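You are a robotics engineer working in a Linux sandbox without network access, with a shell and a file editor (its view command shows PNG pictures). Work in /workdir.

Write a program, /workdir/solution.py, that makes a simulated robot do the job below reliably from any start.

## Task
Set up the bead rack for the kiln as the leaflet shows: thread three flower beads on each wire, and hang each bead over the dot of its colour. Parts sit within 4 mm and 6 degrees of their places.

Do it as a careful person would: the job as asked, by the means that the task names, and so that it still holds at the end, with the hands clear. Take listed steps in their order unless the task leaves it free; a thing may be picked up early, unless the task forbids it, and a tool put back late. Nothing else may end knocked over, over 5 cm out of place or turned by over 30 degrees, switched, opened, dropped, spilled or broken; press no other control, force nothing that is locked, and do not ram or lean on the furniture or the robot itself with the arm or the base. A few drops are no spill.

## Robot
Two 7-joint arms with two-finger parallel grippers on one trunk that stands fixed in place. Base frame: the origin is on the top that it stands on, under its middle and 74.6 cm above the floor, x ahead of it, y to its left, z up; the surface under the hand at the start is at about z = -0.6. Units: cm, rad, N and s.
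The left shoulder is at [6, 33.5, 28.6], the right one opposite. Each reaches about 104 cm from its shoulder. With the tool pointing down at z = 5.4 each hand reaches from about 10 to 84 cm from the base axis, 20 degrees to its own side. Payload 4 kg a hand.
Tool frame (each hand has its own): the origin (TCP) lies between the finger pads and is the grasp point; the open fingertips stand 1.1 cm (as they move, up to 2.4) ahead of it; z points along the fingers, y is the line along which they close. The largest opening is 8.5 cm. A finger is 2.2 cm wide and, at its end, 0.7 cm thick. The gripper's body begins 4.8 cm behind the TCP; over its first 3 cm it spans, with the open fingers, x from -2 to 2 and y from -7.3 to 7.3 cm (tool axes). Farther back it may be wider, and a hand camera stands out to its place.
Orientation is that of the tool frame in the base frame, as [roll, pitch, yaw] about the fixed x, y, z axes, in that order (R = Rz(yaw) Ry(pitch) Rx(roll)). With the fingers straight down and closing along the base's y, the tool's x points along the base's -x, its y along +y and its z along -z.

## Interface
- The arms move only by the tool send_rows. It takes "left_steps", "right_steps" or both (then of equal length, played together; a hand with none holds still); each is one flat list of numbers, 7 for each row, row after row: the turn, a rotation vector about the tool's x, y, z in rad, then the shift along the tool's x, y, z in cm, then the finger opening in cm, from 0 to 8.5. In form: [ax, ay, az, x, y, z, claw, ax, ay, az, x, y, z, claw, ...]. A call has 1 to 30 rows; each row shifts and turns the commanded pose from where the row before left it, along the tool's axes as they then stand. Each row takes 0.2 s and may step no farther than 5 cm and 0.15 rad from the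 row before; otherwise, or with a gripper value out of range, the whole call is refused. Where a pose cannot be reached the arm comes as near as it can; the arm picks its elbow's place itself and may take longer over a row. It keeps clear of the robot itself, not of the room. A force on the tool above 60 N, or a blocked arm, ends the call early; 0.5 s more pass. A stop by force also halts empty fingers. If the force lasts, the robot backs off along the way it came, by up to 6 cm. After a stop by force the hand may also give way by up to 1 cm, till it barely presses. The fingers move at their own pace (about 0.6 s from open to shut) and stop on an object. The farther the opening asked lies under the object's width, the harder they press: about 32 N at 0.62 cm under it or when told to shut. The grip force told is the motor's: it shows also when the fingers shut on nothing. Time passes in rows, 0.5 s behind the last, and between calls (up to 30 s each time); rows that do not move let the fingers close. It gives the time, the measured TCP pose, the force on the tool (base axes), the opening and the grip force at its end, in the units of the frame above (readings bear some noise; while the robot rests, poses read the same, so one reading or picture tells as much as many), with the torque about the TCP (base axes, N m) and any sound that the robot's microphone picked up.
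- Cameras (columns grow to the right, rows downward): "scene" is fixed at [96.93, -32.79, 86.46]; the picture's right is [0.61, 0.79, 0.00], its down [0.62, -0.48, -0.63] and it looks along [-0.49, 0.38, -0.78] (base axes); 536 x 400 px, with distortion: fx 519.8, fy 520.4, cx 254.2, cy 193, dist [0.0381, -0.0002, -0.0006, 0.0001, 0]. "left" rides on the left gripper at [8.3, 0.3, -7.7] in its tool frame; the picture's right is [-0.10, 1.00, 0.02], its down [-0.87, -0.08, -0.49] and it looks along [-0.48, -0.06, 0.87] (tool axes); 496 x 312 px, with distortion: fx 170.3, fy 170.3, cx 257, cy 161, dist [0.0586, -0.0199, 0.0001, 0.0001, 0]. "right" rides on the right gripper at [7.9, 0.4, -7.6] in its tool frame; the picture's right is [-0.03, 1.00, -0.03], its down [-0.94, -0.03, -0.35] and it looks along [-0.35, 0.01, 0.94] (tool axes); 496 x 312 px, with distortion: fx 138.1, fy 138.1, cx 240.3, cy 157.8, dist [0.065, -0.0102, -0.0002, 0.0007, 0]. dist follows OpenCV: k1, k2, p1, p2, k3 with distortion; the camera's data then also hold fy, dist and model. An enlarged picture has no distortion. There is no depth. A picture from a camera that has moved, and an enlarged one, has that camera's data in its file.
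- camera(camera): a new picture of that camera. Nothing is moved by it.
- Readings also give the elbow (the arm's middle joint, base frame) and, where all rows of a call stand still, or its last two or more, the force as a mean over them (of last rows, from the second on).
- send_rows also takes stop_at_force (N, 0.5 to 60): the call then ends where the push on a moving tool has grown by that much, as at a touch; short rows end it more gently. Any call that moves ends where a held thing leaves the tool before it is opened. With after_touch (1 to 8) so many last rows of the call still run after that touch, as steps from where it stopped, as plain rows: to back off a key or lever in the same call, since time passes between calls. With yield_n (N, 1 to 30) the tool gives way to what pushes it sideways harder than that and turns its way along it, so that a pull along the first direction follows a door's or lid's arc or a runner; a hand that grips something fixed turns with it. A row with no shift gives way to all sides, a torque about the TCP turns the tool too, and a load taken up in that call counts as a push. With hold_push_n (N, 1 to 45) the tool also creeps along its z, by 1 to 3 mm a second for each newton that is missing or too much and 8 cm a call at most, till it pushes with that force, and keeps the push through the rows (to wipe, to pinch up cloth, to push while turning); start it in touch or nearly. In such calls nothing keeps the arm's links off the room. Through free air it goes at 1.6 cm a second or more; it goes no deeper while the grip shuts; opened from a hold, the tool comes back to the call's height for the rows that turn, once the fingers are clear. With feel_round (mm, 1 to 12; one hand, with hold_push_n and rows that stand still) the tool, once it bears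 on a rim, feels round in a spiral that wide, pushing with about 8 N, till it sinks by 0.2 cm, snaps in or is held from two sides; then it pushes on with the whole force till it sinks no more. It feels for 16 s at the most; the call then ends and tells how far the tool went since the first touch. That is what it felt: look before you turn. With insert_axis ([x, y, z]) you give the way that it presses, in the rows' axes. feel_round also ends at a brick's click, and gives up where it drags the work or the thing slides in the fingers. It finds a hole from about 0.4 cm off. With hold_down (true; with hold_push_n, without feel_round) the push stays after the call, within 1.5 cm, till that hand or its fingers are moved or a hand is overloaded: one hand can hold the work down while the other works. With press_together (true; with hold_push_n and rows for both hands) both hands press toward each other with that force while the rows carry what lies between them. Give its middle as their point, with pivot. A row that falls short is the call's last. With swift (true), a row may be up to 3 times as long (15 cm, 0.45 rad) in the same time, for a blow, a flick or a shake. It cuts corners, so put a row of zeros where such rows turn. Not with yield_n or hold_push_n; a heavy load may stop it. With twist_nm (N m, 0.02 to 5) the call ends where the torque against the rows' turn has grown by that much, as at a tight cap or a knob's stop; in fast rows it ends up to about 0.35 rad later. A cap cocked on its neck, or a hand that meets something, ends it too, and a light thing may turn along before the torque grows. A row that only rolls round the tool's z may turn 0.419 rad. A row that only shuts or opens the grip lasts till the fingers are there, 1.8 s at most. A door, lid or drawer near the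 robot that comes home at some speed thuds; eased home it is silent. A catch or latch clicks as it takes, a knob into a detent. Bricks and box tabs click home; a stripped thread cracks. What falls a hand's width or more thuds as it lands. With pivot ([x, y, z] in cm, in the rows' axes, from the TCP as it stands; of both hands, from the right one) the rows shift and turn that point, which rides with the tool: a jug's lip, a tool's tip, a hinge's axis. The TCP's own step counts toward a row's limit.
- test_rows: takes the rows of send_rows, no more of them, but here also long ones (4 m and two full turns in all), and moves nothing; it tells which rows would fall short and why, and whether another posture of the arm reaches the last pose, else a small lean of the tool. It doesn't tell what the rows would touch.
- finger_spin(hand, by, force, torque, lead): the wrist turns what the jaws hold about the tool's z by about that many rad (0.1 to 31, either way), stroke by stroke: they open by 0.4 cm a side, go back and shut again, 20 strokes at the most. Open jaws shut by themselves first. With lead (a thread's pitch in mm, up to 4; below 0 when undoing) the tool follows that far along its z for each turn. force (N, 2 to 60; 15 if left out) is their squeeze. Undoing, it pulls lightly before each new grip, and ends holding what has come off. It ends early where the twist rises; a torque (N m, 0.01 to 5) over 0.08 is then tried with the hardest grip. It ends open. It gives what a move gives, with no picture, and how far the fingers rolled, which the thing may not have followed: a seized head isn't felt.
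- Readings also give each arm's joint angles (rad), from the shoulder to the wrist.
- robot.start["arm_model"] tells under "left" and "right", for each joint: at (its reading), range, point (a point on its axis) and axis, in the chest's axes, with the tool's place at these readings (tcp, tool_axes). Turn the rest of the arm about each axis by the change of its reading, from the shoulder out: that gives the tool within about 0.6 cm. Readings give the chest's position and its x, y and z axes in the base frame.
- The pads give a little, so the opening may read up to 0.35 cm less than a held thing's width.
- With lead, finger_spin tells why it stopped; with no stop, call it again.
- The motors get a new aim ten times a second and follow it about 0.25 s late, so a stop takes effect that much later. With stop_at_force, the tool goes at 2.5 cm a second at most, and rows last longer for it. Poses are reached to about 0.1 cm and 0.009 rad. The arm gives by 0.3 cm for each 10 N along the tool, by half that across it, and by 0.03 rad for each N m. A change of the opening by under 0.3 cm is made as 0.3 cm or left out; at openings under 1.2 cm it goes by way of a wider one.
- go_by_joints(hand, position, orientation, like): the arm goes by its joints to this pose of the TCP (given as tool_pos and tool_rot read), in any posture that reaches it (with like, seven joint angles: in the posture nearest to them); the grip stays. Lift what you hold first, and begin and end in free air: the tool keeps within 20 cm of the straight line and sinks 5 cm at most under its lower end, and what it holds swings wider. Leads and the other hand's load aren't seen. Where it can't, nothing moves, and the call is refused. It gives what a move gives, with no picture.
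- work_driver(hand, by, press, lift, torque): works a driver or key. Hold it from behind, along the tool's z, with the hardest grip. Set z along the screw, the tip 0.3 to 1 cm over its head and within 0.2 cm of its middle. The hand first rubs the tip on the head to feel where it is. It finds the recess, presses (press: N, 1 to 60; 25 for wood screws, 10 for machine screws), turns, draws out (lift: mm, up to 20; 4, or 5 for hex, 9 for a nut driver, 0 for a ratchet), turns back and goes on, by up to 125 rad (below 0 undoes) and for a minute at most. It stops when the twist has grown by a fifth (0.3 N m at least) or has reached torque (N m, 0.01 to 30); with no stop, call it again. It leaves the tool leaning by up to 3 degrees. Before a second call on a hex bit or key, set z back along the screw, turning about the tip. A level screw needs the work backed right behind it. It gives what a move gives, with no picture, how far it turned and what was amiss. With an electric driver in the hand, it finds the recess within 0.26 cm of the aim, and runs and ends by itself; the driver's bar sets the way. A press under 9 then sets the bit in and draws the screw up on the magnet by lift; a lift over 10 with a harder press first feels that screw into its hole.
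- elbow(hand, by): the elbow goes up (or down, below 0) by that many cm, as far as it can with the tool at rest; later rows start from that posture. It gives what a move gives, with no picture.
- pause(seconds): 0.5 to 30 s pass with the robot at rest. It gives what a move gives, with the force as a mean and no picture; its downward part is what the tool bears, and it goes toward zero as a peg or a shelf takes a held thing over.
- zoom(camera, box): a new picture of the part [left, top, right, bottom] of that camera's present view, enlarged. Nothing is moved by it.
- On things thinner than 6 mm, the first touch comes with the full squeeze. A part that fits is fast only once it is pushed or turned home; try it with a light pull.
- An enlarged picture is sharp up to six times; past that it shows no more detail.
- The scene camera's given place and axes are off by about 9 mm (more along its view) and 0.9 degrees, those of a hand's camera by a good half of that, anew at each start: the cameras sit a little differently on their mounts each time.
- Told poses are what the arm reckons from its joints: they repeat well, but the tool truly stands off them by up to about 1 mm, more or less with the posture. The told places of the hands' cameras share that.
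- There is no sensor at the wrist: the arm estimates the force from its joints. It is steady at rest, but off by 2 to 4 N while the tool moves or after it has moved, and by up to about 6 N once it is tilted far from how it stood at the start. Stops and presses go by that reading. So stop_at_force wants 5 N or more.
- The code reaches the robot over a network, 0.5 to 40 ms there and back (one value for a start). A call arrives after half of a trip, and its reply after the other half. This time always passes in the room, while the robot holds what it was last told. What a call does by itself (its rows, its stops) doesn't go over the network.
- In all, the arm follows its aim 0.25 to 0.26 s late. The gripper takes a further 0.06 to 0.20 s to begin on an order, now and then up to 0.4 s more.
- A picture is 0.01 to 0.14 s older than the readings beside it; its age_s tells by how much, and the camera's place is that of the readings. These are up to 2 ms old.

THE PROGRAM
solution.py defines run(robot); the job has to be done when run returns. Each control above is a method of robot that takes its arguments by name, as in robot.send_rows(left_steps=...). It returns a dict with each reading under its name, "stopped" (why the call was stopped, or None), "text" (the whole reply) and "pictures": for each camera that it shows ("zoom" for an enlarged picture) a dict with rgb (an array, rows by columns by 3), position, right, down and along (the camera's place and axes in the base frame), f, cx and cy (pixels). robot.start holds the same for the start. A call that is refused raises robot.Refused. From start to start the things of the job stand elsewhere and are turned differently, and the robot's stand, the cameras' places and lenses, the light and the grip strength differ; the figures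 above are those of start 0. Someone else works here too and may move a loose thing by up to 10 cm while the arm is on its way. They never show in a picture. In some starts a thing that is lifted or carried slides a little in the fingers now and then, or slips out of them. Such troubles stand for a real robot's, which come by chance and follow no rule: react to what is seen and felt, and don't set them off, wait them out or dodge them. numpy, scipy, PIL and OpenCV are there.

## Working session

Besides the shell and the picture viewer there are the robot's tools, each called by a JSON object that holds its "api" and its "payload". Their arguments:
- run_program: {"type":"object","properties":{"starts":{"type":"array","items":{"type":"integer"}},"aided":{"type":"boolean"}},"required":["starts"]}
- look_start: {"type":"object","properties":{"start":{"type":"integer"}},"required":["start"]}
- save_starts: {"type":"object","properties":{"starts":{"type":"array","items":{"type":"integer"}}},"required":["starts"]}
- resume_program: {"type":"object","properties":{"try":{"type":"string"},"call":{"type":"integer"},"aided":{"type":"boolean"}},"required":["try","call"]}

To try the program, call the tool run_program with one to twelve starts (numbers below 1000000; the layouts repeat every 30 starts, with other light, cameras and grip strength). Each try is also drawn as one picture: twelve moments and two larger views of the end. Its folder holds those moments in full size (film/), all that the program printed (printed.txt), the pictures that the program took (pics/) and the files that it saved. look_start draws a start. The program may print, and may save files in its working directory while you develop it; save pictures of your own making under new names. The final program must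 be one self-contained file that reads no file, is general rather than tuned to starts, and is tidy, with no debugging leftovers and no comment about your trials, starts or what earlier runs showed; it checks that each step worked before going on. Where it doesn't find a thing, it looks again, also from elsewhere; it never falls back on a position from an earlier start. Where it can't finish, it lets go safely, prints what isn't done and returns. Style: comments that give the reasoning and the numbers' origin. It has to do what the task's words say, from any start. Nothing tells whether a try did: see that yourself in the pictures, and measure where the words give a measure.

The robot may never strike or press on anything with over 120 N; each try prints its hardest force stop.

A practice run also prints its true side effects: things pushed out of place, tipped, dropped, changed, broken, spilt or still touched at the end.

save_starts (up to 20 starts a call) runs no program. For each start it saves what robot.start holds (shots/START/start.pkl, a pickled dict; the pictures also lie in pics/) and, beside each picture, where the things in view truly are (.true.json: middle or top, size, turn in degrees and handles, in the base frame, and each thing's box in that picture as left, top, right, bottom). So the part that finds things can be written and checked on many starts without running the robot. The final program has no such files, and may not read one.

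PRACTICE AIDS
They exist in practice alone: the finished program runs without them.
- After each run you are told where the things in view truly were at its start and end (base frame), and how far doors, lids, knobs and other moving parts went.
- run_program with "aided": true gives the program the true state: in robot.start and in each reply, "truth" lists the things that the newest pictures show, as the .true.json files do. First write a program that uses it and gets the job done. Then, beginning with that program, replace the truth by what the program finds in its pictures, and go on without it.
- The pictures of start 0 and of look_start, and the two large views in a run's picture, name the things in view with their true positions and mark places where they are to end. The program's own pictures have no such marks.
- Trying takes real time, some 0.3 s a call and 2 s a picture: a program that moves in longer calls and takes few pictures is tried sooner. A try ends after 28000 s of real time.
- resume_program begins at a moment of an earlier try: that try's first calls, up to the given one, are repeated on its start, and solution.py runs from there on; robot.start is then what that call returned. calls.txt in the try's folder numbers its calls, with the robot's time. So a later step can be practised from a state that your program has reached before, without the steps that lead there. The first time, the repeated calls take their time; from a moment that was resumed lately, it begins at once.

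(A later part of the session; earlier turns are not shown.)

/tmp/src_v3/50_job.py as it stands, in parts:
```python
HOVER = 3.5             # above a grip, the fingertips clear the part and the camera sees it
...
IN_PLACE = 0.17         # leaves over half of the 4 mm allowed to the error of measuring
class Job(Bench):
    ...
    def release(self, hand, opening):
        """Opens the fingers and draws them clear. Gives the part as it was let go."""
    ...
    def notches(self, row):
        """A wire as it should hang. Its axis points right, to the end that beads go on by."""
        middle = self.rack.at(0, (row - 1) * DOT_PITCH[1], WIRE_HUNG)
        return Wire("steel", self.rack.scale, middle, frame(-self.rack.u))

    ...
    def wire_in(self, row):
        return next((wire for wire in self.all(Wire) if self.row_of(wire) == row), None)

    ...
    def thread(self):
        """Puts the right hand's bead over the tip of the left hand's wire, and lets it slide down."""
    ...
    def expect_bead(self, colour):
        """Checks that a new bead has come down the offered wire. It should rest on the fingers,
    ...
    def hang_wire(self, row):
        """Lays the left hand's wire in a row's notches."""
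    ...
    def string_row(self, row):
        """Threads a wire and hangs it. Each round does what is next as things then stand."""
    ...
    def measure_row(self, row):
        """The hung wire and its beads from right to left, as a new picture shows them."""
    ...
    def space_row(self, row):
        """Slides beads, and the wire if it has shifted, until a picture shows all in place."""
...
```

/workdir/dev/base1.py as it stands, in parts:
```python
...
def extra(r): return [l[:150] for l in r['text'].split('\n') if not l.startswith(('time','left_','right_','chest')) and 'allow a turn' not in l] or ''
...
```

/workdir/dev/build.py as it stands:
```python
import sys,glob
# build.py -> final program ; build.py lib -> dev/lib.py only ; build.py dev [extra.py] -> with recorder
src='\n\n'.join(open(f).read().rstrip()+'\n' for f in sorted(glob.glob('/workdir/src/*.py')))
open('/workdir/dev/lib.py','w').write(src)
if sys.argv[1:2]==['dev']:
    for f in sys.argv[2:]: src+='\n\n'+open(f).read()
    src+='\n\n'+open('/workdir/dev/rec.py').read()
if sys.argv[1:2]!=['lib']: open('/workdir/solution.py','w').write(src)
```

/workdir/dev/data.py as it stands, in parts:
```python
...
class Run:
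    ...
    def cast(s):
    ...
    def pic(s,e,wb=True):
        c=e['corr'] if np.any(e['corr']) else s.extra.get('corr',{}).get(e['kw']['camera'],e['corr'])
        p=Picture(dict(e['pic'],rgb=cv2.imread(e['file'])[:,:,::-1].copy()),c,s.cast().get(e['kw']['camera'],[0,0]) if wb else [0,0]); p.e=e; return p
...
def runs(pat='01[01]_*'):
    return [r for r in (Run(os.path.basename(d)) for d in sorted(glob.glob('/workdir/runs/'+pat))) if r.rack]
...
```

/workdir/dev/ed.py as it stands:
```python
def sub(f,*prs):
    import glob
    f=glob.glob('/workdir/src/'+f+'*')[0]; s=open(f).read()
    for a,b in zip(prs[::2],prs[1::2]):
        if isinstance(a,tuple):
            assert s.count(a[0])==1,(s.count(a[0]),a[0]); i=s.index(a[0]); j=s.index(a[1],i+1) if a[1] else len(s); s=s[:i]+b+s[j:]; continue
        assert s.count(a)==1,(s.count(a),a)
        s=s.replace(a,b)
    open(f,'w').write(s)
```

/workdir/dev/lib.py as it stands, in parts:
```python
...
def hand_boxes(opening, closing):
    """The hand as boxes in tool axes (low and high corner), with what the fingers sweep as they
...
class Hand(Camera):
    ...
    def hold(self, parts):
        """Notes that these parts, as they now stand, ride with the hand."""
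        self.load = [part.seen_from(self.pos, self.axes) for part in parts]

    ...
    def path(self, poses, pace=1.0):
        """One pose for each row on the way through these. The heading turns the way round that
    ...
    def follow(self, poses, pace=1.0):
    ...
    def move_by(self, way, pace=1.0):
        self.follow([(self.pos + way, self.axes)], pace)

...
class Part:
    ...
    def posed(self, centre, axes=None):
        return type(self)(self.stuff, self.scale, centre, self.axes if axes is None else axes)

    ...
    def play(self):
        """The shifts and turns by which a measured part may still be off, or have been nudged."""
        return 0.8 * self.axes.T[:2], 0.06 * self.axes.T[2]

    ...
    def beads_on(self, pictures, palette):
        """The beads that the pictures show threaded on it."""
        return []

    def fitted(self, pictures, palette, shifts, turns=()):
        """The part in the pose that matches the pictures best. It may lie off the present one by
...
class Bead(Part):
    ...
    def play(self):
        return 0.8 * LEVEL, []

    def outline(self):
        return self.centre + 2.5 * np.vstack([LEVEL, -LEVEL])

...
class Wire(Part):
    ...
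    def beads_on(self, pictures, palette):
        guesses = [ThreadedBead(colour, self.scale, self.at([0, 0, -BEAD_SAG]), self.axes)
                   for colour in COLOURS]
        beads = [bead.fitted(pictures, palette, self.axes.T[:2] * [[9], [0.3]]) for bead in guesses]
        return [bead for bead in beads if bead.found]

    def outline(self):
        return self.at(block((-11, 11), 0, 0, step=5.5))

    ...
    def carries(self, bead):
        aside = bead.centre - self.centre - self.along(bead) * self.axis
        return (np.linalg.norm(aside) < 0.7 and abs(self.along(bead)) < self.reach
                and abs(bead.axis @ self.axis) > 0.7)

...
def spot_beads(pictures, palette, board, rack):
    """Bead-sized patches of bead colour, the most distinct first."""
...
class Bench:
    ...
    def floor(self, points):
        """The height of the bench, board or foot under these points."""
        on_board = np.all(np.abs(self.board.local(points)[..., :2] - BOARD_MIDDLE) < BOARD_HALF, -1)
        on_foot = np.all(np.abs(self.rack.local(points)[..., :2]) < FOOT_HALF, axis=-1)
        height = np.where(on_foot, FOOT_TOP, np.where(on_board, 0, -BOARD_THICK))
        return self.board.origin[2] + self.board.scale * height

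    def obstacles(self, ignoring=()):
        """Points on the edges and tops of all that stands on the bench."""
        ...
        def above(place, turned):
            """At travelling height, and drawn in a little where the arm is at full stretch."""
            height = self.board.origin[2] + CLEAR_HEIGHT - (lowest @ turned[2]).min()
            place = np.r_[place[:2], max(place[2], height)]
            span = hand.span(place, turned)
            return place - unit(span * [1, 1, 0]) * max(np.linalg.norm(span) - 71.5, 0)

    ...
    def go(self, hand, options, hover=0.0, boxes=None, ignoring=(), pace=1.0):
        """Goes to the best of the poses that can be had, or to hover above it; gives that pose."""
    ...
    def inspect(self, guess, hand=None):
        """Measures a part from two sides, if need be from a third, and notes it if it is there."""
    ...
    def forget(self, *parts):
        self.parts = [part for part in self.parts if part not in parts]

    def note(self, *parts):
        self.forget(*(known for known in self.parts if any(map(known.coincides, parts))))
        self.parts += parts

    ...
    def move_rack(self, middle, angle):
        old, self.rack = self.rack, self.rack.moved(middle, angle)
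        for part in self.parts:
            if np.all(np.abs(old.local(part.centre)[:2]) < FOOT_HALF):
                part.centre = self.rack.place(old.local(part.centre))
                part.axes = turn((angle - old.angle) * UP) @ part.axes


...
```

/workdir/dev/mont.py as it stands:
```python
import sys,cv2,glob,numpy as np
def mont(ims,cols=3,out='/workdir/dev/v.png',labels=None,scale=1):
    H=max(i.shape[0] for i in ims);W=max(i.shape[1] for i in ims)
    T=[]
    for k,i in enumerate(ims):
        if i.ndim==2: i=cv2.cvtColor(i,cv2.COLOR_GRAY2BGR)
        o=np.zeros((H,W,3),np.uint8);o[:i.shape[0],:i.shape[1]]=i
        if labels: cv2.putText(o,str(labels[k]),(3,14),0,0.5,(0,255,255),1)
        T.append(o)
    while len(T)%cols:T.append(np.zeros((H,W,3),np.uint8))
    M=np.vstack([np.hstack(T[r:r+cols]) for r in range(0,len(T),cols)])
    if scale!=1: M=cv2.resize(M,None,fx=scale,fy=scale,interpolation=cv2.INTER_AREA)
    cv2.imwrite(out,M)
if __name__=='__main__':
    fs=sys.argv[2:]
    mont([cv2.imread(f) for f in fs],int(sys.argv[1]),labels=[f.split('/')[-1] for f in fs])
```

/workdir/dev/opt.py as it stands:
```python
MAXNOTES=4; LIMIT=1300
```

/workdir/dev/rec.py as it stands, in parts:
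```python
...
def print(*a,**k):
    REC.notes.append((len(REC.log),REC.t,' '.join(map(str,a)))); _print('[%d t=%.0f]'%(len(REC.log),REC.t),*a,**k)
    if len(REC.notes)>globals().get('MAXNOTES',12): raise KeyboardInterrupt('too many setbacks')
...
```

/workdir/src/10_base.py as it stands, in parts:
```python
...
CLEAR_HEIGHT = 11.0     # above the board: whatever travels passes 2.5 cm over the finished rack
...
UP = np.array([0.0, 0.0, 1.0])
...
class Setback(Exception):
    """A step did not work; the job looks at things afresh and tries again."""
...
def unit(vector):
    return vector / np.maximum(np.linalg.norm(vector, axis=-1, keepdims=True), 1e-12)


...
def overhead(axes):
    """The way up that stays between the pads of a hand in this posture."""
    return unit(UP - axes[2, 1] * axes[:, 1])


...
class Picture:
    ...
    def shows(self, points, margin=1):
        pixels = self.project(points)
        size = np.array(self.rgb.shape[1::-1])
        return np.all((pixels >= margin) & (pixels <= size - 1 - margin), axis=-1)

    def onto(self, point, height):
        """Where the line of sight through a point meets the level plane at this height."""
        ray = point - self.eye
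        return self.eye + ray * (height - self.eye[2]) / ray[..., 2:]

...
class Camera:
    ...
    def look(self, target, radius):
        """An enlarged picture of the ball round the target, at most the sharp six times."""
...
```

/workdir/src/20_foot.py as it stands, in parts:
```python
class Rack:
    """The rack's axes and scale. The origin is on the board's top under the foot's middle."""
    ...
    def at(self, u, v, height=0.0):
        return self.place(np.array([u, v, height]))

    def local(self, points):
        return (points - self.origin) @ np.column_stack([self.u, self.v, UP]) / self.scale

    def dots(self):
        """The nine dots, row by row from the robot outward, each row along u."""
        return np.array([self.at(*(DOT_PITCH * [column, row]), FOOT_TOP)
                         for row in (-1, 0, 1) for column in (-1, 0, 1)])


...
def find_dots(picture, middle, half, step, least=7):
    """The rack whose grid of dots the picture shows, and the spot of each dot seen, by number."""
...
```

```bash
cd /workdir && cat dev/refit.py dev/resume.py; nproc; (time python3 dev/refit.py Wire,Tip 019 020) 2>&1 | tail -30
```

```text
# refit.py : refits recorded bead fits with the present lib, compares with truth
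import os; os.environ['OMP_NUM_THREADS']='1'; os.environ['OPENBLAS_NUM_THREADS']='1'
from data import *
import lib,collections
from multiprocessing import Pool
np.set_printoptions(precision=2,suppress=True,linewidth=200)
def one(name):
    r=Run(name); r.cast(); out=[]; T=[]; tr={}
    for e in r.log:
        if e.get('truth'): T=e['truth']
        tr[e['i']]=T
    for f in r.extra['fits']:
        a=f['a']
        if a[0] not in KINDS or 'spot_level' in f['stack'] or name=='019_start7' and f['i']>300: continue
        g=getattr(lib,a[0])(*a[1:5]); n=g.fitted([r.pic(r.log[i-1]) for i in f['pics']],r.pal,f['shifts'],f['turns'])
        C=np.array([t['centre'] for t in tr[f['i']] if ('flower' if 'Bead' in a[0] else 'wire') in t['name']] or [[0,0,0]]); c=C[np.linalg.norm(C-f['b'][3],axis=1).argmin()]
        pr=(lambda d:abs(d@g.axis)) if a[0]=='ThreadedBead' else (lambda d:np.linalg.norm(d[:2]))
        out.append((a[0],f['stack'][-1] if f['stack'][-1][0]!='<' else f['stack'][-2],a[1],name.split('start')[1],f['i'],f['b'][5],n.match,pr(f['b'][3]-c),pr(n.centre-c),np.linalg.norm(f['b'][3]-c)))
    return out
KINDS=sys.argv[1].split(',')
names=[os.path.basename(d) for p in sys.argv[2:] for d in sorted(glob.glob('/workdir/runs/%s*'%p))]
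with Pool(2) as P: O=sum(P.map(one,names),[])
pickle.dump(O,open('/tmp/refit.pkl','wb'))
G=collections.defaultdict(list)
for o in O: G[o[:2]+(o[9]<1.2,)].append(o)
for k,v in sorted(G.items()):
    A=np.array([o[5:9] for o in v])
    if k[2]:
        print(k[:2],len(v),'match old',np.percentile(A[:,0],[0,2,50]),'new',np.percentile(A[:,1],[0,2,50]),'err old',np.percentile(A[:,2],[50,95,100]),'new',np.percentile(A[:,3],[50,95,100]))
        print('     weakest',['%s:%d %s %.2f'%(o[3],o[4],o[2][0],o[6]) for o in sorted(v,key=lambda o:o[6])[:3]],'worst',['%s:%d %s %.2f'%(o[3],o[4],o[2][0],o[8]) for o in sorted(v,key=lambda o:-o[8])[:3]])
    else: print(k[:2],'FALSE',['%s:%d %s %.2f>%.2f'%(o[3],o[4],o[2][0],o[5],o[6]) for o in sorted(v,key=lambda o:-o[6])[:6]])
# resume.py RUN CALL [extra.py...] : dev build that takes up the state of that run at that call
import sys,pickle,os
P=pickle.load(open('/workdir/runs/%s/log.pkl'%sys.argv[1],'rb')); X=P['extra']; k=int(sys.argv[2])-X.get('offset',0)
sys.path.insert(0,'/workdir/dev'); from data import Run; r=Run(sys.argv[1]); X['cast']=r.cast(); X['pal']=r.pal.__dict__
S=dict({k:X[k] for k in('corr','cast','pal','rack','board','parts')},trouble=None,hands=[]); S.update(P['log'][k-1].get('state',{}))
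open('/tmp/resume_part.py','w').write("""
import pickle
OFFSET=%s
_S=pickle.loads(%r)
def _survey(s):
    up=lambda L:[globals()[p[0]](*p[1:5]) for p in L]
    s.rack,s.board=Rack(*_S['rack']),Rack(*_S['board']); s.palette=Palette.__new__(Palette); s.palette.__dict__=_S['pal']; s.parts=up(_S['parts'])
    for c in(s.left,s.right,s.scene): c.correction=_S['corr'][c.name]; c.cast=_S['cast'].get(c.name,c.cast)
    for h,(l,w,a) in zip((s.left,s.right),_S['hands']): h.load,h.load_width,h.asked=up(l),w,a
    s.trouble=s.rack.origin if _S['trouble'] is None else _S['trouble']
    if globals().get('AFTER'): AFTER(s)
    else: s.recover()
Job.survey=_survey
_ci=Camera.__init__
def _cinit(s,robot,name):
    if name not in robot.start.setdefault('pictures',{}): robot.start['pictures'][name]=robot.camera(camera=name)['pictures'][name]
    robot.start.setdefault('arm_model',_AM); _ci(s,robot,name)
Camera.__init__=_cinit
_AM=pickle.loads(%r)
"""%(sys.argv[2],pickle.dumps(S),pickle.dumps(P['start']['arm_model'])))
os.system('cd /workdir && python3 dev/build.py dev dev/opt.py /tmp/resume_part.py '+' '.join(sys.argv[3:]))
2
('Tip', 'thread') FALSE ['60:1118 s 0.96>0.96', '60:1124 s 0.93>0.94']
('Tip', 'thread') 174 match old [0.96 0.97 0.99] new [0.96 0.97 0.99] err old [0.12 0.24 0.45] new [0.13 0.22 0.44]
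     weakest ['68:253 s 0.96', '67:289 s 0.96', '72:244 s 0.97'] worst ['66:221 s 0.44', '66:376 s 0.28', '73:520 s 0.26']
('Wire', 'find_wires') 66 match old [0.71 0.77 0.93] new [0.72 0.78 0.94] err old [0.09 0.18 0.28] new [0.09 0.18 0.26]
     weakest ['70:119 s 0.72', '65:118 s 0.77', '77:114 s 0.80'] worst ['66:115 s 0.26', '20:119 s 0.26', '20:119 s 0.25']
('Wire', 'inspect') FALSE ['60:749 s 0.50>0.51']
('Wire', 'measure_row') 351 match old [0.59 0.62 0.74] new [0.59 0.62 0.75] err old [0.1  0.21 0.3 ] new [0.1  0.21 0.3 ]
     weakest ['66:671 s 0.59', '23:468 s 0.60', '18:454 s 0.61'] worst ['20:736 s 0.30', '20:498 s 0.28', '20:712 s 0.28']
('Wire', 'take') FALSE ['60:939 s 0.42>0.41']
('Wire', 'take') 63 match old [0.65 0.76 0.88] new [0.66 0.77 0.89] err old [0.1  0.22 0.25] new [0.1  0.21 0.25]
     weakest ['68:618 s 0.66', '60:736 s 0.76', '70:210 s 0.82'] worst ['20:222 s 0.25', '68:618 s 0.25', '70:210 s 0.23']

real	0m20.659s
user	0m38.193s
sys	0m1.303s
```

```bash
cd /workdir && cat > dev/spotcheck.py <<'E'
# spotcheck.py RUNPREFIX.. : recall / rank of spot_beads on recorded sweep pictures
import os; os.environ['OMP_NUM_THREADS']='1'; os.environ['OPENBLAS_NUM_THREADS']='1'
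from data import *
from multiprocessing import Pool
np.set_printoptions(precision=2,suppress=True,linewidth=200)
def one(name):
    r=Run(name); r.cast(); board=Rack(*r.extra['board']); out=[]
    Z=[e for e in r.z if 'sweeps' in e['stack']]
    groups=[]; 
    for e in Z:
        if e['kw']['camera']=='scene' and groups and groups[-1][-1]['i']==e['i']-1 and len(groups[-1])<4 and groups[-1][-1]['kw']['camera']=='scene': groups[-1].append(e)
        else: groups.append([e])
    tr={}; T={}
    for t in r.start.get('truth',[]): T[t['name']]=t
    for e in r.log:
        for t in e.get('truth') or []: T[t['name']]=t
        tr[e['i']]=dict(T)
    ns=0
    for g in groups:
        if g[0]['kw']['camera']=='scene':
            ns+=1
            if ns!=2: continue
        pics=[r.pic(e) for e in g]
        B=spot_beads(pics,r.pal,board,r.rack)
        C=np.array([t['centre'] for e in g for t in (e.get('truth') or []) if 'flower' in t['name']]).reshape(-1,3)
        C=np.unique(C.round(1),axis=0)
        C=C[C[:,2]<4]; C=C[np.any([p.shows(C,8) for p in pics],axis=0)] if len(C) else C
        P=pics[0].onto(C,board.at(0,0,.4)[2]) if len(C) else C
        s=''; hit=set()
        for b in B[:14]:
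            d=np.linalg.norm(P-b.centre,axis=1) if len(P) else np.array([9])
            ok=d.min()<1.2; s+=' %s%s%.2f'%('' if ok else '!',b.stuff[0],b.match)
            if ok: hit.add(d.argmin())
        out.append('%s %d %s %d/%d n=%d%s'%(name[9:],g[0]['i'],g[0]['kw']['camera'][0],len(hit),len(C),len(B),s.replace('0.','.')))
    return out
names=[os.path.basename(d) for p in sys.argv[1:] for d in sorted(glob.glob('/workdir/runs/%s*'%p))]
with Pool(2) as P: print('\n'.join(sum(P.map(one,names),[])))
E
cd dev && time python3 spotcheck.py 019 020 2>&1 | cut -c1-130 | awk '$3=="s" || $4!="0/0" || $5!="n=0"' | head -90
```

```text
15 116 s 9/9 n=16 p.85 p.84 y.83 y.83 y.78 p.67 b.67 b.67 b.66 !y.38 !p.30 !p.28 !p.25 !y.24
16 67 r 1/1 n=1 p.81
16 122 s 9/9 n=9 p.86 p.83 p.77 y.74 y.73 b.71 y.67 b.62 b.61
18 64 r 1/1 n=2 y.74 !p.31
18 119 s 9/9 n=13 p.82 p.81 p.81 b.77 y.77 y.76 b.72 b.61 !y.54 !y.47 !y.44 y.26 !y.25
2 116 s 9/9 n=12 p.82 y.81 p.80 y.79 p.76 b.74 b.65 b.64 y.63 !y.32 !y.29 !y.25
20 64 r 1/1 n=1 b.71
20 120 s 9/9 n=11 p.83 p.82 p.82 y.80 b.77 y.77 b.77 y.72 b.70 !y.23 !y.21
22 63 r 0/0 n=1 !p.22
22 118 s 9/9 n=10 p.86 p.80 p.77 y.76 y.75 b.72 y.72 b.71 b.65 !y.39
22 182 r 2/2 n=2 y.69 b.61
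23 117 s 8/9 n=8 p.84 y.84 y.83 p.82 p.81 b.75 b.72 b.65
23 179 l 2/2 n=3 y.84 y.81 !y.20
27 116 s 9/9 n=14 p.82 p.82 y.79 p.78 y.77 y.76 !p.68 !p.67 b.65 b.64 b.64 !p.63 !p.31 !y.25
3 117 s 8/9 n=11 p.83 y.82 y.81 y.81 p.80 p.80 b.68 b.47 !y.44 !y.36 !y.30
3 175 r 1/1 n=3 b.63 !p.28 !y.24
7 121 s 7/8 n=8 y.84 p.80 p.78 p.78 y.76 b.76 b.71 !y.30
7 189 r 2/2 n=4 p.81 b.65 !b.58 !y.22
60 115 s 9/9 n=9 p.92 p.87 p.86 y.73 y.65 b.62 b.60 y.58 b.49
60 528 l 1/1 n=7 p.84 !p.78 !b.76 !y.73 !y.68 !b.65 !p.58
60 546 l 0/0 n=7 !y.84 !b.75 !y.57 !y.55 !p.52 !p.44 !p.40
60 557 l 2/2 n=2 p.85 b.67
60 563 r 0/0 n=1 !y.22
60 571 l 1/1 n=2 y.61 !p.48
60 574 l 0/0 n=1 !y.22
60 587 l 1/1 n=1 y.67
60 590 l 1/1 n=6 p.88 !b.82 !y.79 !b.77 !p.71 !y.28
60 595 r 0/0 n=6 !y.70 !b.64 !p.57 !y.38 !p.23 !y.21
60 608 r 1/1 n=9 p.75 !b.74 !y.72 !b.65 !p.61 !y.59 !p.59 !y.31 !y.25
60 622 l 0/0 n=7 !b.82 !y.80 !y.80 !p.79 !b.77 !p.57 !p.21
60 637 l 0/0 n=1 !b.37
60 645 r 0/0 n=1 !y.40
60 662 l 2/2 n=2 b.66 y.59
60 665 l 1/1 n=1 b.64
60 670 r 0/0 n=2 !p.39 !y.20
60 678 l 1/1 n=1 y.64
60 688 l 1/1 n=1 y.60
60 698 l 0/0 n=1 !y.44
60 708 l 1/1 n=1 y.77
60 756 l 1/1 n=8 !y.81 !p.80 p.78 !y.72 !b.67 !b.63 !p.61 !y.24
60 771 l 0/0 n=8 !p.82 !b.71 !b.66 !p.61 !y.60 !b.44 !y.38 !y.31
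60 782 r 1/1 n=1 y.79
60 787 l 2/2 n=2 p.86 b.69
60 792 r 1/1 n=1 y.78
60 797 l 0/0 n=1 !p.47
60 807 l 1/1 n=4 b.72 !y.42 !y.29 !y.26
60 822 r 0/0 n=7 !y.65 !b.64 !p.60 !y.33 !y.29 !p.23 !b.21
60 833 l 1/1 n=4 p.85 !b.82 !p.68 !y.59
60 836 l 0/0 n=7 !b.81 !p.80 !y.79 !y.79 !b.77 !p.60 !p.27
60 853 r 1/1 n=8 p.76 !b.74 !y.68 !b.66 !p.64 !y.63 !p.62 !y.31
60 865 r 1/1 n=1 y.85
60 870 l 0/0 n=1 !b.44
60 886 l 1/1 n=1 b.66
60 891 r 0/0 n=1 !p.37
60 896 l 1/1 n=2 b.64 !p.33
60 901 r 1/1 n=1 y.85
60 916 l 0/0 n=1 !y.21
60 926 l 0/0 n=1 !y.42
60 971 r 1/1 n=1 y.78
60 974 r 1/1 n=1 y.83
60 977 r 0/0 n=1 !y.31
60 980 r 1/1 n=4 p.86 !b.80 !p.79 !y.77
60 986 r 0/0 n=1 !y.20
60 989 r 0/0 n=5 !y.44 !y.43 !y.34 !b.28 !y.26
60 1025 r 2/2 n=4 p.85 !b.79 !y.70 b.65
60 1034 r 1/1 n=1 y.82
60 1037 r 0/0 n=2 !p.47 !y.41
60 1040 r 1/1 n=1 y.85
60 1043 r 1/1 n=1 y.81
60 1046 r 0/0 n=5 !p.73 !y.69 !b.57 !y.24 !b.23
60 1052 r 0/0 n=3 !y.63 !y.47 !y.29
60 1079 r 3/3 n=7 p.88 b.65 y.56 !b.45 !y.40 !y.30 !p.29
60 1088 r 2/2 n=4 p.77 !b.75 b.70 !b.34
60 1094 r 0/0 n=4 !p.61 !b.41 !b.27 !b.22
60 1097 r 0/0 n=3 !y.30 !y.30 !y.27
60 1100 r 1/1 n=1 b.65
60 1103 r 0/0 n=1 !y.20
60 1109 r 0/0 n=3 !y.47 !y.38 !y.20
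61 116 s 9/9 n=14 p.81 p.79 p.77 b.69 b.68 b.68 y.48 !y.47 y.43 !y.41 y.38 !y.36 !p.33 !p.25
65 58 r 2/2 n=2 p.72 y.52
65 119 s 2/9 n=13 y.82 !b.79 !p.79 !y.78 !p.78 !p.78 !b.76 !y.76 b.67 !y.46 !y.45 !y.42 !y.22
65 236 r 1/1 n=2 y.80 !y.32
65 241 l 2/2 n=2 p.78 y.42
65 246 r 1/1 n=1 p.73
65 249 r 4/4 n=4 y.78 b.76 p.75 b.69
66 116 s 8/8 n=8 p.84 y.82 y.81 y.80 p.78 b.69 b.68 p.34
66 176 r 2/2 n=2 p.80 p.39
66 182 l 1/1 n=1 p.41
66 187 r 3/3 n=3 y.75 b.73 b.66
66 190 r 3/3 n=3 b.72 b.68 b.51
real	0m43.168s
user	1m17.298s
sys	0m1.673s
```

```bash
cd /workdir/dev && time python3 spotcheck.py 020_start67 020_start68 020_start7 2>&1 | cut -c1-130 | awk '$3=="s" || $4!="0/0" || $5!="n=0"' | head -40
```

```text
67 60 l 2/2 n=2 p.75 b.68
67 82 s 8/9 n=10 p.83 y.77 p.71 y.68 b.67 !p.65 b.65 y.62 b.58 !p.26
67 88 l 3/3 n=3 p.83 p.78 b.67
67 322 r 0/0 n=3 !y.39 !y.32 !y.26
67 346 r 2/2 n=2 p.83 b.65
67 349 r 1/1 n=5 y.71 !b.59 !p.32 !y.26 !y.25
67 352 r 1/1 n=1 b.66
67 358 r 2/2 n=3 y.76 p.73 !p.33
67 364 r 3/3 n=4 p.80 p.77 y.73 !b.21
67 367 r 3/3 n=4 p.76 y.70 b.66 !p.41
67 386 r 0/0 n=2 !y.45 !y.36
67 402 r 2/2 n=2 p.83 b.67
67 405 r 1/1 n=5 y.71 !b.59 !p.33 !y.27 !y.26
67 408 r 1/1 n=1 b.65
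67 414 r 2/2 n=3 y.76 p.73 !p.26
67 420 r 3/3 n=5 p.79 p.79 y.73 !p.21 !b.20
67 423 r 3/3 n=4 p.77 y.70 b.67 !p.39
68 77 s 9/9 n=14 p.91 p.91 p.91 y.89 y.86 y.75 b.63 b.63 b.61 !p.45 !y.35 !y.26 !p.24 !p.21
68 197 l 2/2 n=3 y.88 y.44 !y.29
68 441 l 0/0 n=10 !y.83 !b.83 !p.81 !b.80 !y.73 !p.65 !y.44 !y.34 !p.34 !b.28
68 461 l 1/1 n=4 p.76 !y.56 !y.29 !y.20
68 464 l 1/1 n=3 y.85 !y.21 !y.20
68 469 r 0/0 n=1 !y.22
68 474 l 1/1 n=1 b.74
68 484 l 1/1 n=2 y.83 !p.64
68 497 l 2/2 n=2 b.70 y.65
68 500 l 0/0 n=7 !b.76 !y.56 !p.38 !p.37 !b.27 !b.27 !y.20
68 514 r 0/0 n=2 !p.58 !y.34
68 532 l 1/1 n=3 y.83 !b.28 !y.22
68 537 r 1/1 n=5 p.59 !y.41 !y.39 !y.34 !y.31
68 542 l 1/1 n=4 p.78 !b.43 !y.31 !y.28
68 552 l 1/1 n=1 y.86
68 562 l 1/1 n=2 y.82 !y.37
68 572 l 1/1 n=2 b.69 !y.32
68 582 l 0/0 n=9 !p.60 !p.44 !y.31 !y.29 !p.28 !p.27 !y.25 !p.24 !p.22
68 585 l 0/0 n=1 !p.28
68 593 r 0/0 n=1 !y.32
68 598 l 0/0 n=2 !y.30 !y.21
68 656 r 0/1 n=5 !b.68 !p.64 !b.51 !y.30 !y.22
68 665 r 1/1 n=5 p.83 !y.25 !y.25 !y.23 !y.21
real	0m20.248s
user	0m36.846s
sys	0m1.186s
```

```bash
cd /workdir/dev && cat > t.py <<'E'
from data import *
import collections
np.set_printoptions(precision=2,suppress=True,linewidth=200)
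for r in runs('019_*')+runs('020_*'):
    b=Rack(*r.extra['board']); m={}
    for e in r.log:
        if e['call']!='send_rows' or 'calibrate' in e['stack'] and 'park' in e['stack']: continue
        for h in('left','right'):
            if h+'_steps' in e['kw']:
                k=h[0]+':'+('take' if 'take' in e['stack'] else 'look' if 'look' in e['stack'] else 'other'); q=e[h+'_joint angles'][1]
                if q<min(m.get(k,9),0.0): m[k]=q
    print(r.name[9:],'ang %.0f'%np.degrees(b.angle-np.pi/2),'R sh',b.local(np.array([6,-33.5,0]))[:2],'L',b.local(np.array([6,33.5,0]))[:2],m)
E
python3 t.py
```

```text
15 ang 39 R sh [  6.87 -49.46] L [63.21 -4.41] {}
16 ang 43 R sh [  0.46 -52.86] L [51.14 -5.48] {}
18 ang -5 R sh [-43.23 -41.16] L [ 25.63 -47.62] {}
2 ang 50 R sh [ 13.14 -45.35] L [56.52  5.74] {}
20 ang -4 R sh [-34.89 -40.03] L [ 32.14 -44.17] {}
22 ang 2 R sh [-32.04 -45.41] L [ 38.65 -42.48] {}
23 ang 1 R sh [-35.16 -48.19] L [ 34.67 -47.41] {}
27 ang 5 R sh [-35.83 -44.25] L [ 35.52 -37.56] {}
3 ang 47 R sh [  7.35 -45.93] L [54.85  5.  ] {}
7 ang -46 R sh [-49.26  -0.5 ] L [ -1.66 -50.01] {}
60 ang 2 R sh [-43.52 -46.06] L [ 28.65 -43.84] {'l:look': -0.031}
61 ang -2 R sh [-45.03 -43.94] L [ 26.3  -46.95] {}
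65 ang 43 R sh [  6.24 -50.26] L [58.35 -1.95] {}
66 ang 47 R sh [  5.33 -51.58] L [52.95 -1.14] {'l:look': -0.019}
67 ang -46 R sh [-49.27  -0.58] L [ -1.69 -50.07] {'r:look': -0.475, 'r:other': -0.476}
68 ang 1 R sh [-35.55 -46.64] L [ 33.1  -45.91] {}
70 ang -1 R sh [-43.41 -44.67] L [ 25.93 -45.38] {}
71 ang -3 R sh [-39.1  -38.89] L [ 32.   -42.39] {}
72 ang -3 R sh [-33.3  -39.99] L [ 35.   -43.11] {}
73 ang -1 R sh [-39.29 -44.71] L [ 29.72 -46.33] {}
74 ang 5 R sh [-45.91 -47.53] L [ 26.07 -41.26] {}
77 ang -1 R sh [-41.54 -40.49] L [ 26.94 -42.22] {}
```

```bash
cd /workdir/dev && cat > t.py <<'E'
from ed import sub
sub('10','''# The leaflet, 42 cm wide''','''BENCH_END = 68.0        # in u: from 5 cm beyond this there may be a wall
# The leaflet, 42 cm wide''',
'''def fingertip(opening):''','''def hidden(target, eyes, points):
    """For each place of a camera, whether taller things among the points hide the target."""
    points = points - target
    points = points[(points[:, 2] > 2) & (np.linalg.norm(points, axis=1) < 25)]
    aside = np.sum(points ** 2, axis=1) - (unit(eyes - target) @ points.T) ** 2
    return aside.min(1, initial=np.inf) < 1.5 ** 2


def fingertip(opening):''')
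sub('15','''        low[4], high[4] = -2.2, 2.2 ''','''        low[1] = -0.15      # below that the elbow swings out behind, where a wall may be too
        low[4], high[4] = -2.2, 2.2 ''')
sub('30','''    tells its place three times better than its outline does."""
''','''    tells its place three times better than its outline does."""

    sure = 0.42
''',
'''        return self.axes.T * [[4], [0.7], [6]], self.axes.T[1:] * [[0.6], [0.05]]''','''        return self.axes.T * [[9], [0.7], [6]], self.axes.T[1:] * [[0.6], [0.05]]''')
sub('40',
'''        """The gap between a hand and the points; below zero also if it would touch the floor."""''',
'''        """The gap between a hand and the points; below zero if it would meet floor or wall."""''',
'''        if np.any(corners[..., 2] < self.floor(corners) + 0.05):
''','''        if (np.any(corners[..., 2] < self.floor(corners) + 0.05)
                or np.any(np.abs(self.board.local(corners)[..., 0]) > BENCH_END)):
''',
('        def above(place, turned):','        front = self.board.at(np.clip'),'''        def above(place, turned, least=0.0):
            """At travelling height, and drawn in a little where the arm is at full stretch."""
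            height = self.board.origin[2] + CLEAR_HEIGHT - (lowest @ turned[2]).min()
            place = np.r_[place[:2], max(place[2], height, least)]
            span = hand.span(place, turned)
            return place - unit(span * [1, 1, 0]) * max(np.linalg.norm(span) - 71.5, 0)

        rise, fall = above(start, start_axes), above(pos, axes)
        high = max(rise[2], fall[2]) + 3
''',
'''                       [(high[0], start_axes), (high[1], axes)],''','''                       [(above(start, start_axes, high), start_axes), (above(pos, axes, high), axes)],''',
'''            hand.follow(poses or [(np.r_[hand.pos[:2], pos[2]], hand.axes)])
''','''            if poses:
                hand.follow(poses)
            else:
                with suppress(Setback):     # as high as it gets, for the joints' way sags
                    hand.move_by((pos - hand.pos) * UP)
''',
('        blockers = self.obstacles(ignoring) - target','        here, wound'),'''        points = self.obstacles(ignoring)
''',
('            near = np.cross(blockers','            alike = '),'''            blocked = hidden(target, target + sights, points)
''',
'+ 4 * hidden','+ 4 * blocked',
('        for camera in (hand, self.scene) if len(dot) < 7','            before, after = '),'''        if len(dot) >= 2 and np.median(np.abs(dots[dot] - seen[spot])) < 0.2:
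            return      # as near as the dots are measured
        for camera in (hand, self.scene) if len(dot) < 7 else ():
            rack, _ = find_dots(camera.look(top, 18), top, 20, 0.12)
            # Unless it has been calibrated, the scene camera errs by up to 3 cm.
            if rack and (np.linalg.norm(rack.origin - self.rack.origin)
                         > (1.2 if camera.correction.any() else 4)):
                self.move_rack(rack.origin, rack.angle)
                raise Setback("the foot has been moved")
        if len(dot) >= 3:
''')
sub('50',
'''        self.trouble = None     # where a part was last missed
''','''        self.trouble = None     # where a part was last missed
        self.suspects = []      # parts that may have stayed where they were, but need measuring
''',
('        def approach(opening):','        spin = seen.axes'),'''        landmark = part.at(part.landmark)

        def blind(*poses):
            eyes = [pos + HOVER * overhead(axes) + axes @ hand.mount[0] for *_, pos, axes in poses]
            return hidden(landmark, np.reshape(eyes, (-1, 3)), self.obstacles([part]))

        def approach(opening):
            hand.asked = opening
            return self.go(hand, options, HOVER, hand_boxes(opening, width), [part])

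        options = [(cost + 3 * bad, *pose) for (cost, *pose), bad in zip(options, blind(*options))]
        try:
            pos, axes = approach(width + spare)
        except NoWay:
            pos, axes = approach(width + 0.6)
        picture = hand.look(landmark, min(part.reach, 7) + 1.2)
        seen, riders = part.fitted([picture], self.palette, *part.play()), self.riders(part)
        self.trouble, self.suspects = part.centre, [part] * (part in self.parts)
        self.forget(part, *riders)
        if seen.match < part.sure_close:
            if not blind((pos, axes))[0]:
                raise Setback(f"a {part.name} is not where it was")
            seen = part
''',
'''        hand.load_width = hand.opening
''','''        hand.load_width, self.suspects = hand.opening, []
''',
'''        self.trouble = part.centre
        self.forget(part)
        hand.feel''','''        self.trouble, self.suspects = part.centre, [part.posed(part.centre + way)]
        self.forget(part)
        hand.feel''',
'''        right.move_by(8 * tip.axis)
        self.expect_bead(gripped.stuff)
''','''        right.move_by(8 * tip.axis)
''',
'''    def expect_bead(self, colour):
        """Checks that a new''','''    def has_arrived(self, colour):
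        """Whether a new''',
('''        if not seen.found:
            self.trouble = wire.at''','    def hang_wire'),'''        self.trouble = wire.at([wire.reach, 0, 0])
        if seen.match > seen.sure_close:
            left.hold([wire, *beads])
        return seen.match > seen.sure_close

''',
'''        """Lays the left hand's wire in a row's notches."""
        left = self.left
''','''        """Lays the left hand's wire in a row's notches, and sees what it carries."""
        left, count = self.left, len(self.left.load) - 1
''',
'''        self.release(left, 1.4)
''','''        self.release(left, 1.4)
        self.measure_row(row, count)
''',
'''                self.thread()
            else:''','''                self.thread()
                if not self.has_arrived(wanted[0]):
                    self.hang_wire(row)
                    raise Setback("a bead did not come down the wire")
            else:''',
('    def measure_row','    def slide'),'''    def measure_row(self, row, count=3):
        """Notes the hung wire and its beads as a new picture shows them. If that lacks any of
        them, it looks again from other sides."""
        goal, pictures = self.notches(row), []
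        for _ in range(3):
            pictures.append(self.look(self.left, goal.outline(), 11.5, pictures, self.parts))
            wire = goal.fitted(pictures[-1:], self.palette, goal.axes.T[:2] * [[3], [0.5]], [0.04 * UP])
            beads = wire.beads_on(pictures[-1:], self.palette)
            self.forget(self.wire_in(row), *self.riders(self.wire_in(row)))
            if wire.found:
                self.note(wire, *beads)
                if len(beads) >= count:
                    return
        self.trouble = goal.centre
        raise Setback("a wire does not hang with its beads")

''',
'''            wire, beads = self.measure_row(row)
            drift''','''            wire = self.wire_in(row)
            beads = sorted(self.riders(wire), key=lambda bead: bead.centre @ u)
            drift''',
'''            elif np.abs(errors).max() <= IN_PLACE:
                return
''','''            elif np.abs(errors).max() <= IN_PLACE:
                return
            self.measure_row(row)
''',
'''            self.string_row(row)
        self.space_row(row)
''','''            self.string_row(row)
        else:
            self.measure_row(row)
        self.space_row(row)
''',
'''            self.expect_bead(lost[0].stuff)     # it may have been over the tip already
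''','''            self.has_arrived(lost[0].stuff)     # it may have been over the tip already
        while self.suspects:
            self.inspect(self.suspects.pop())
''')
E
python3 t.py && grep -n "trouble" ../src/50_job.py
```

```text
16:        self.trouble = None     # where a part was last missed
41:        self.trouble, self.suspects = part.centre, [part] * (part in self.parts)
80:        self.trouble = hand.pos
153:        self.trouble, self.suspects = part.centre, [part.posed(part.centre + way)]
185:        self.search(spot_plates, {"wood": 2}, self.trouble)
405:        self.trouble = left.held()[0].at([end * wire.reach, 0, 0])
467:        self.trouble = wire.at([wire.reach, 0, 0])
537:        self.trouble = goal.centre
589:        self.trouble = self.board.at(-20, -4)       # the plates are set out right of the foot
609:            self.search(spot_wires, {"steel": 3}, self.trouble)
610:            self.search(spot_beads, dict.fromkeys(COLOURS, 3), self.trouble)
622:                self.trouble, lost, hand.load = hand.pos, hand.load, []
```

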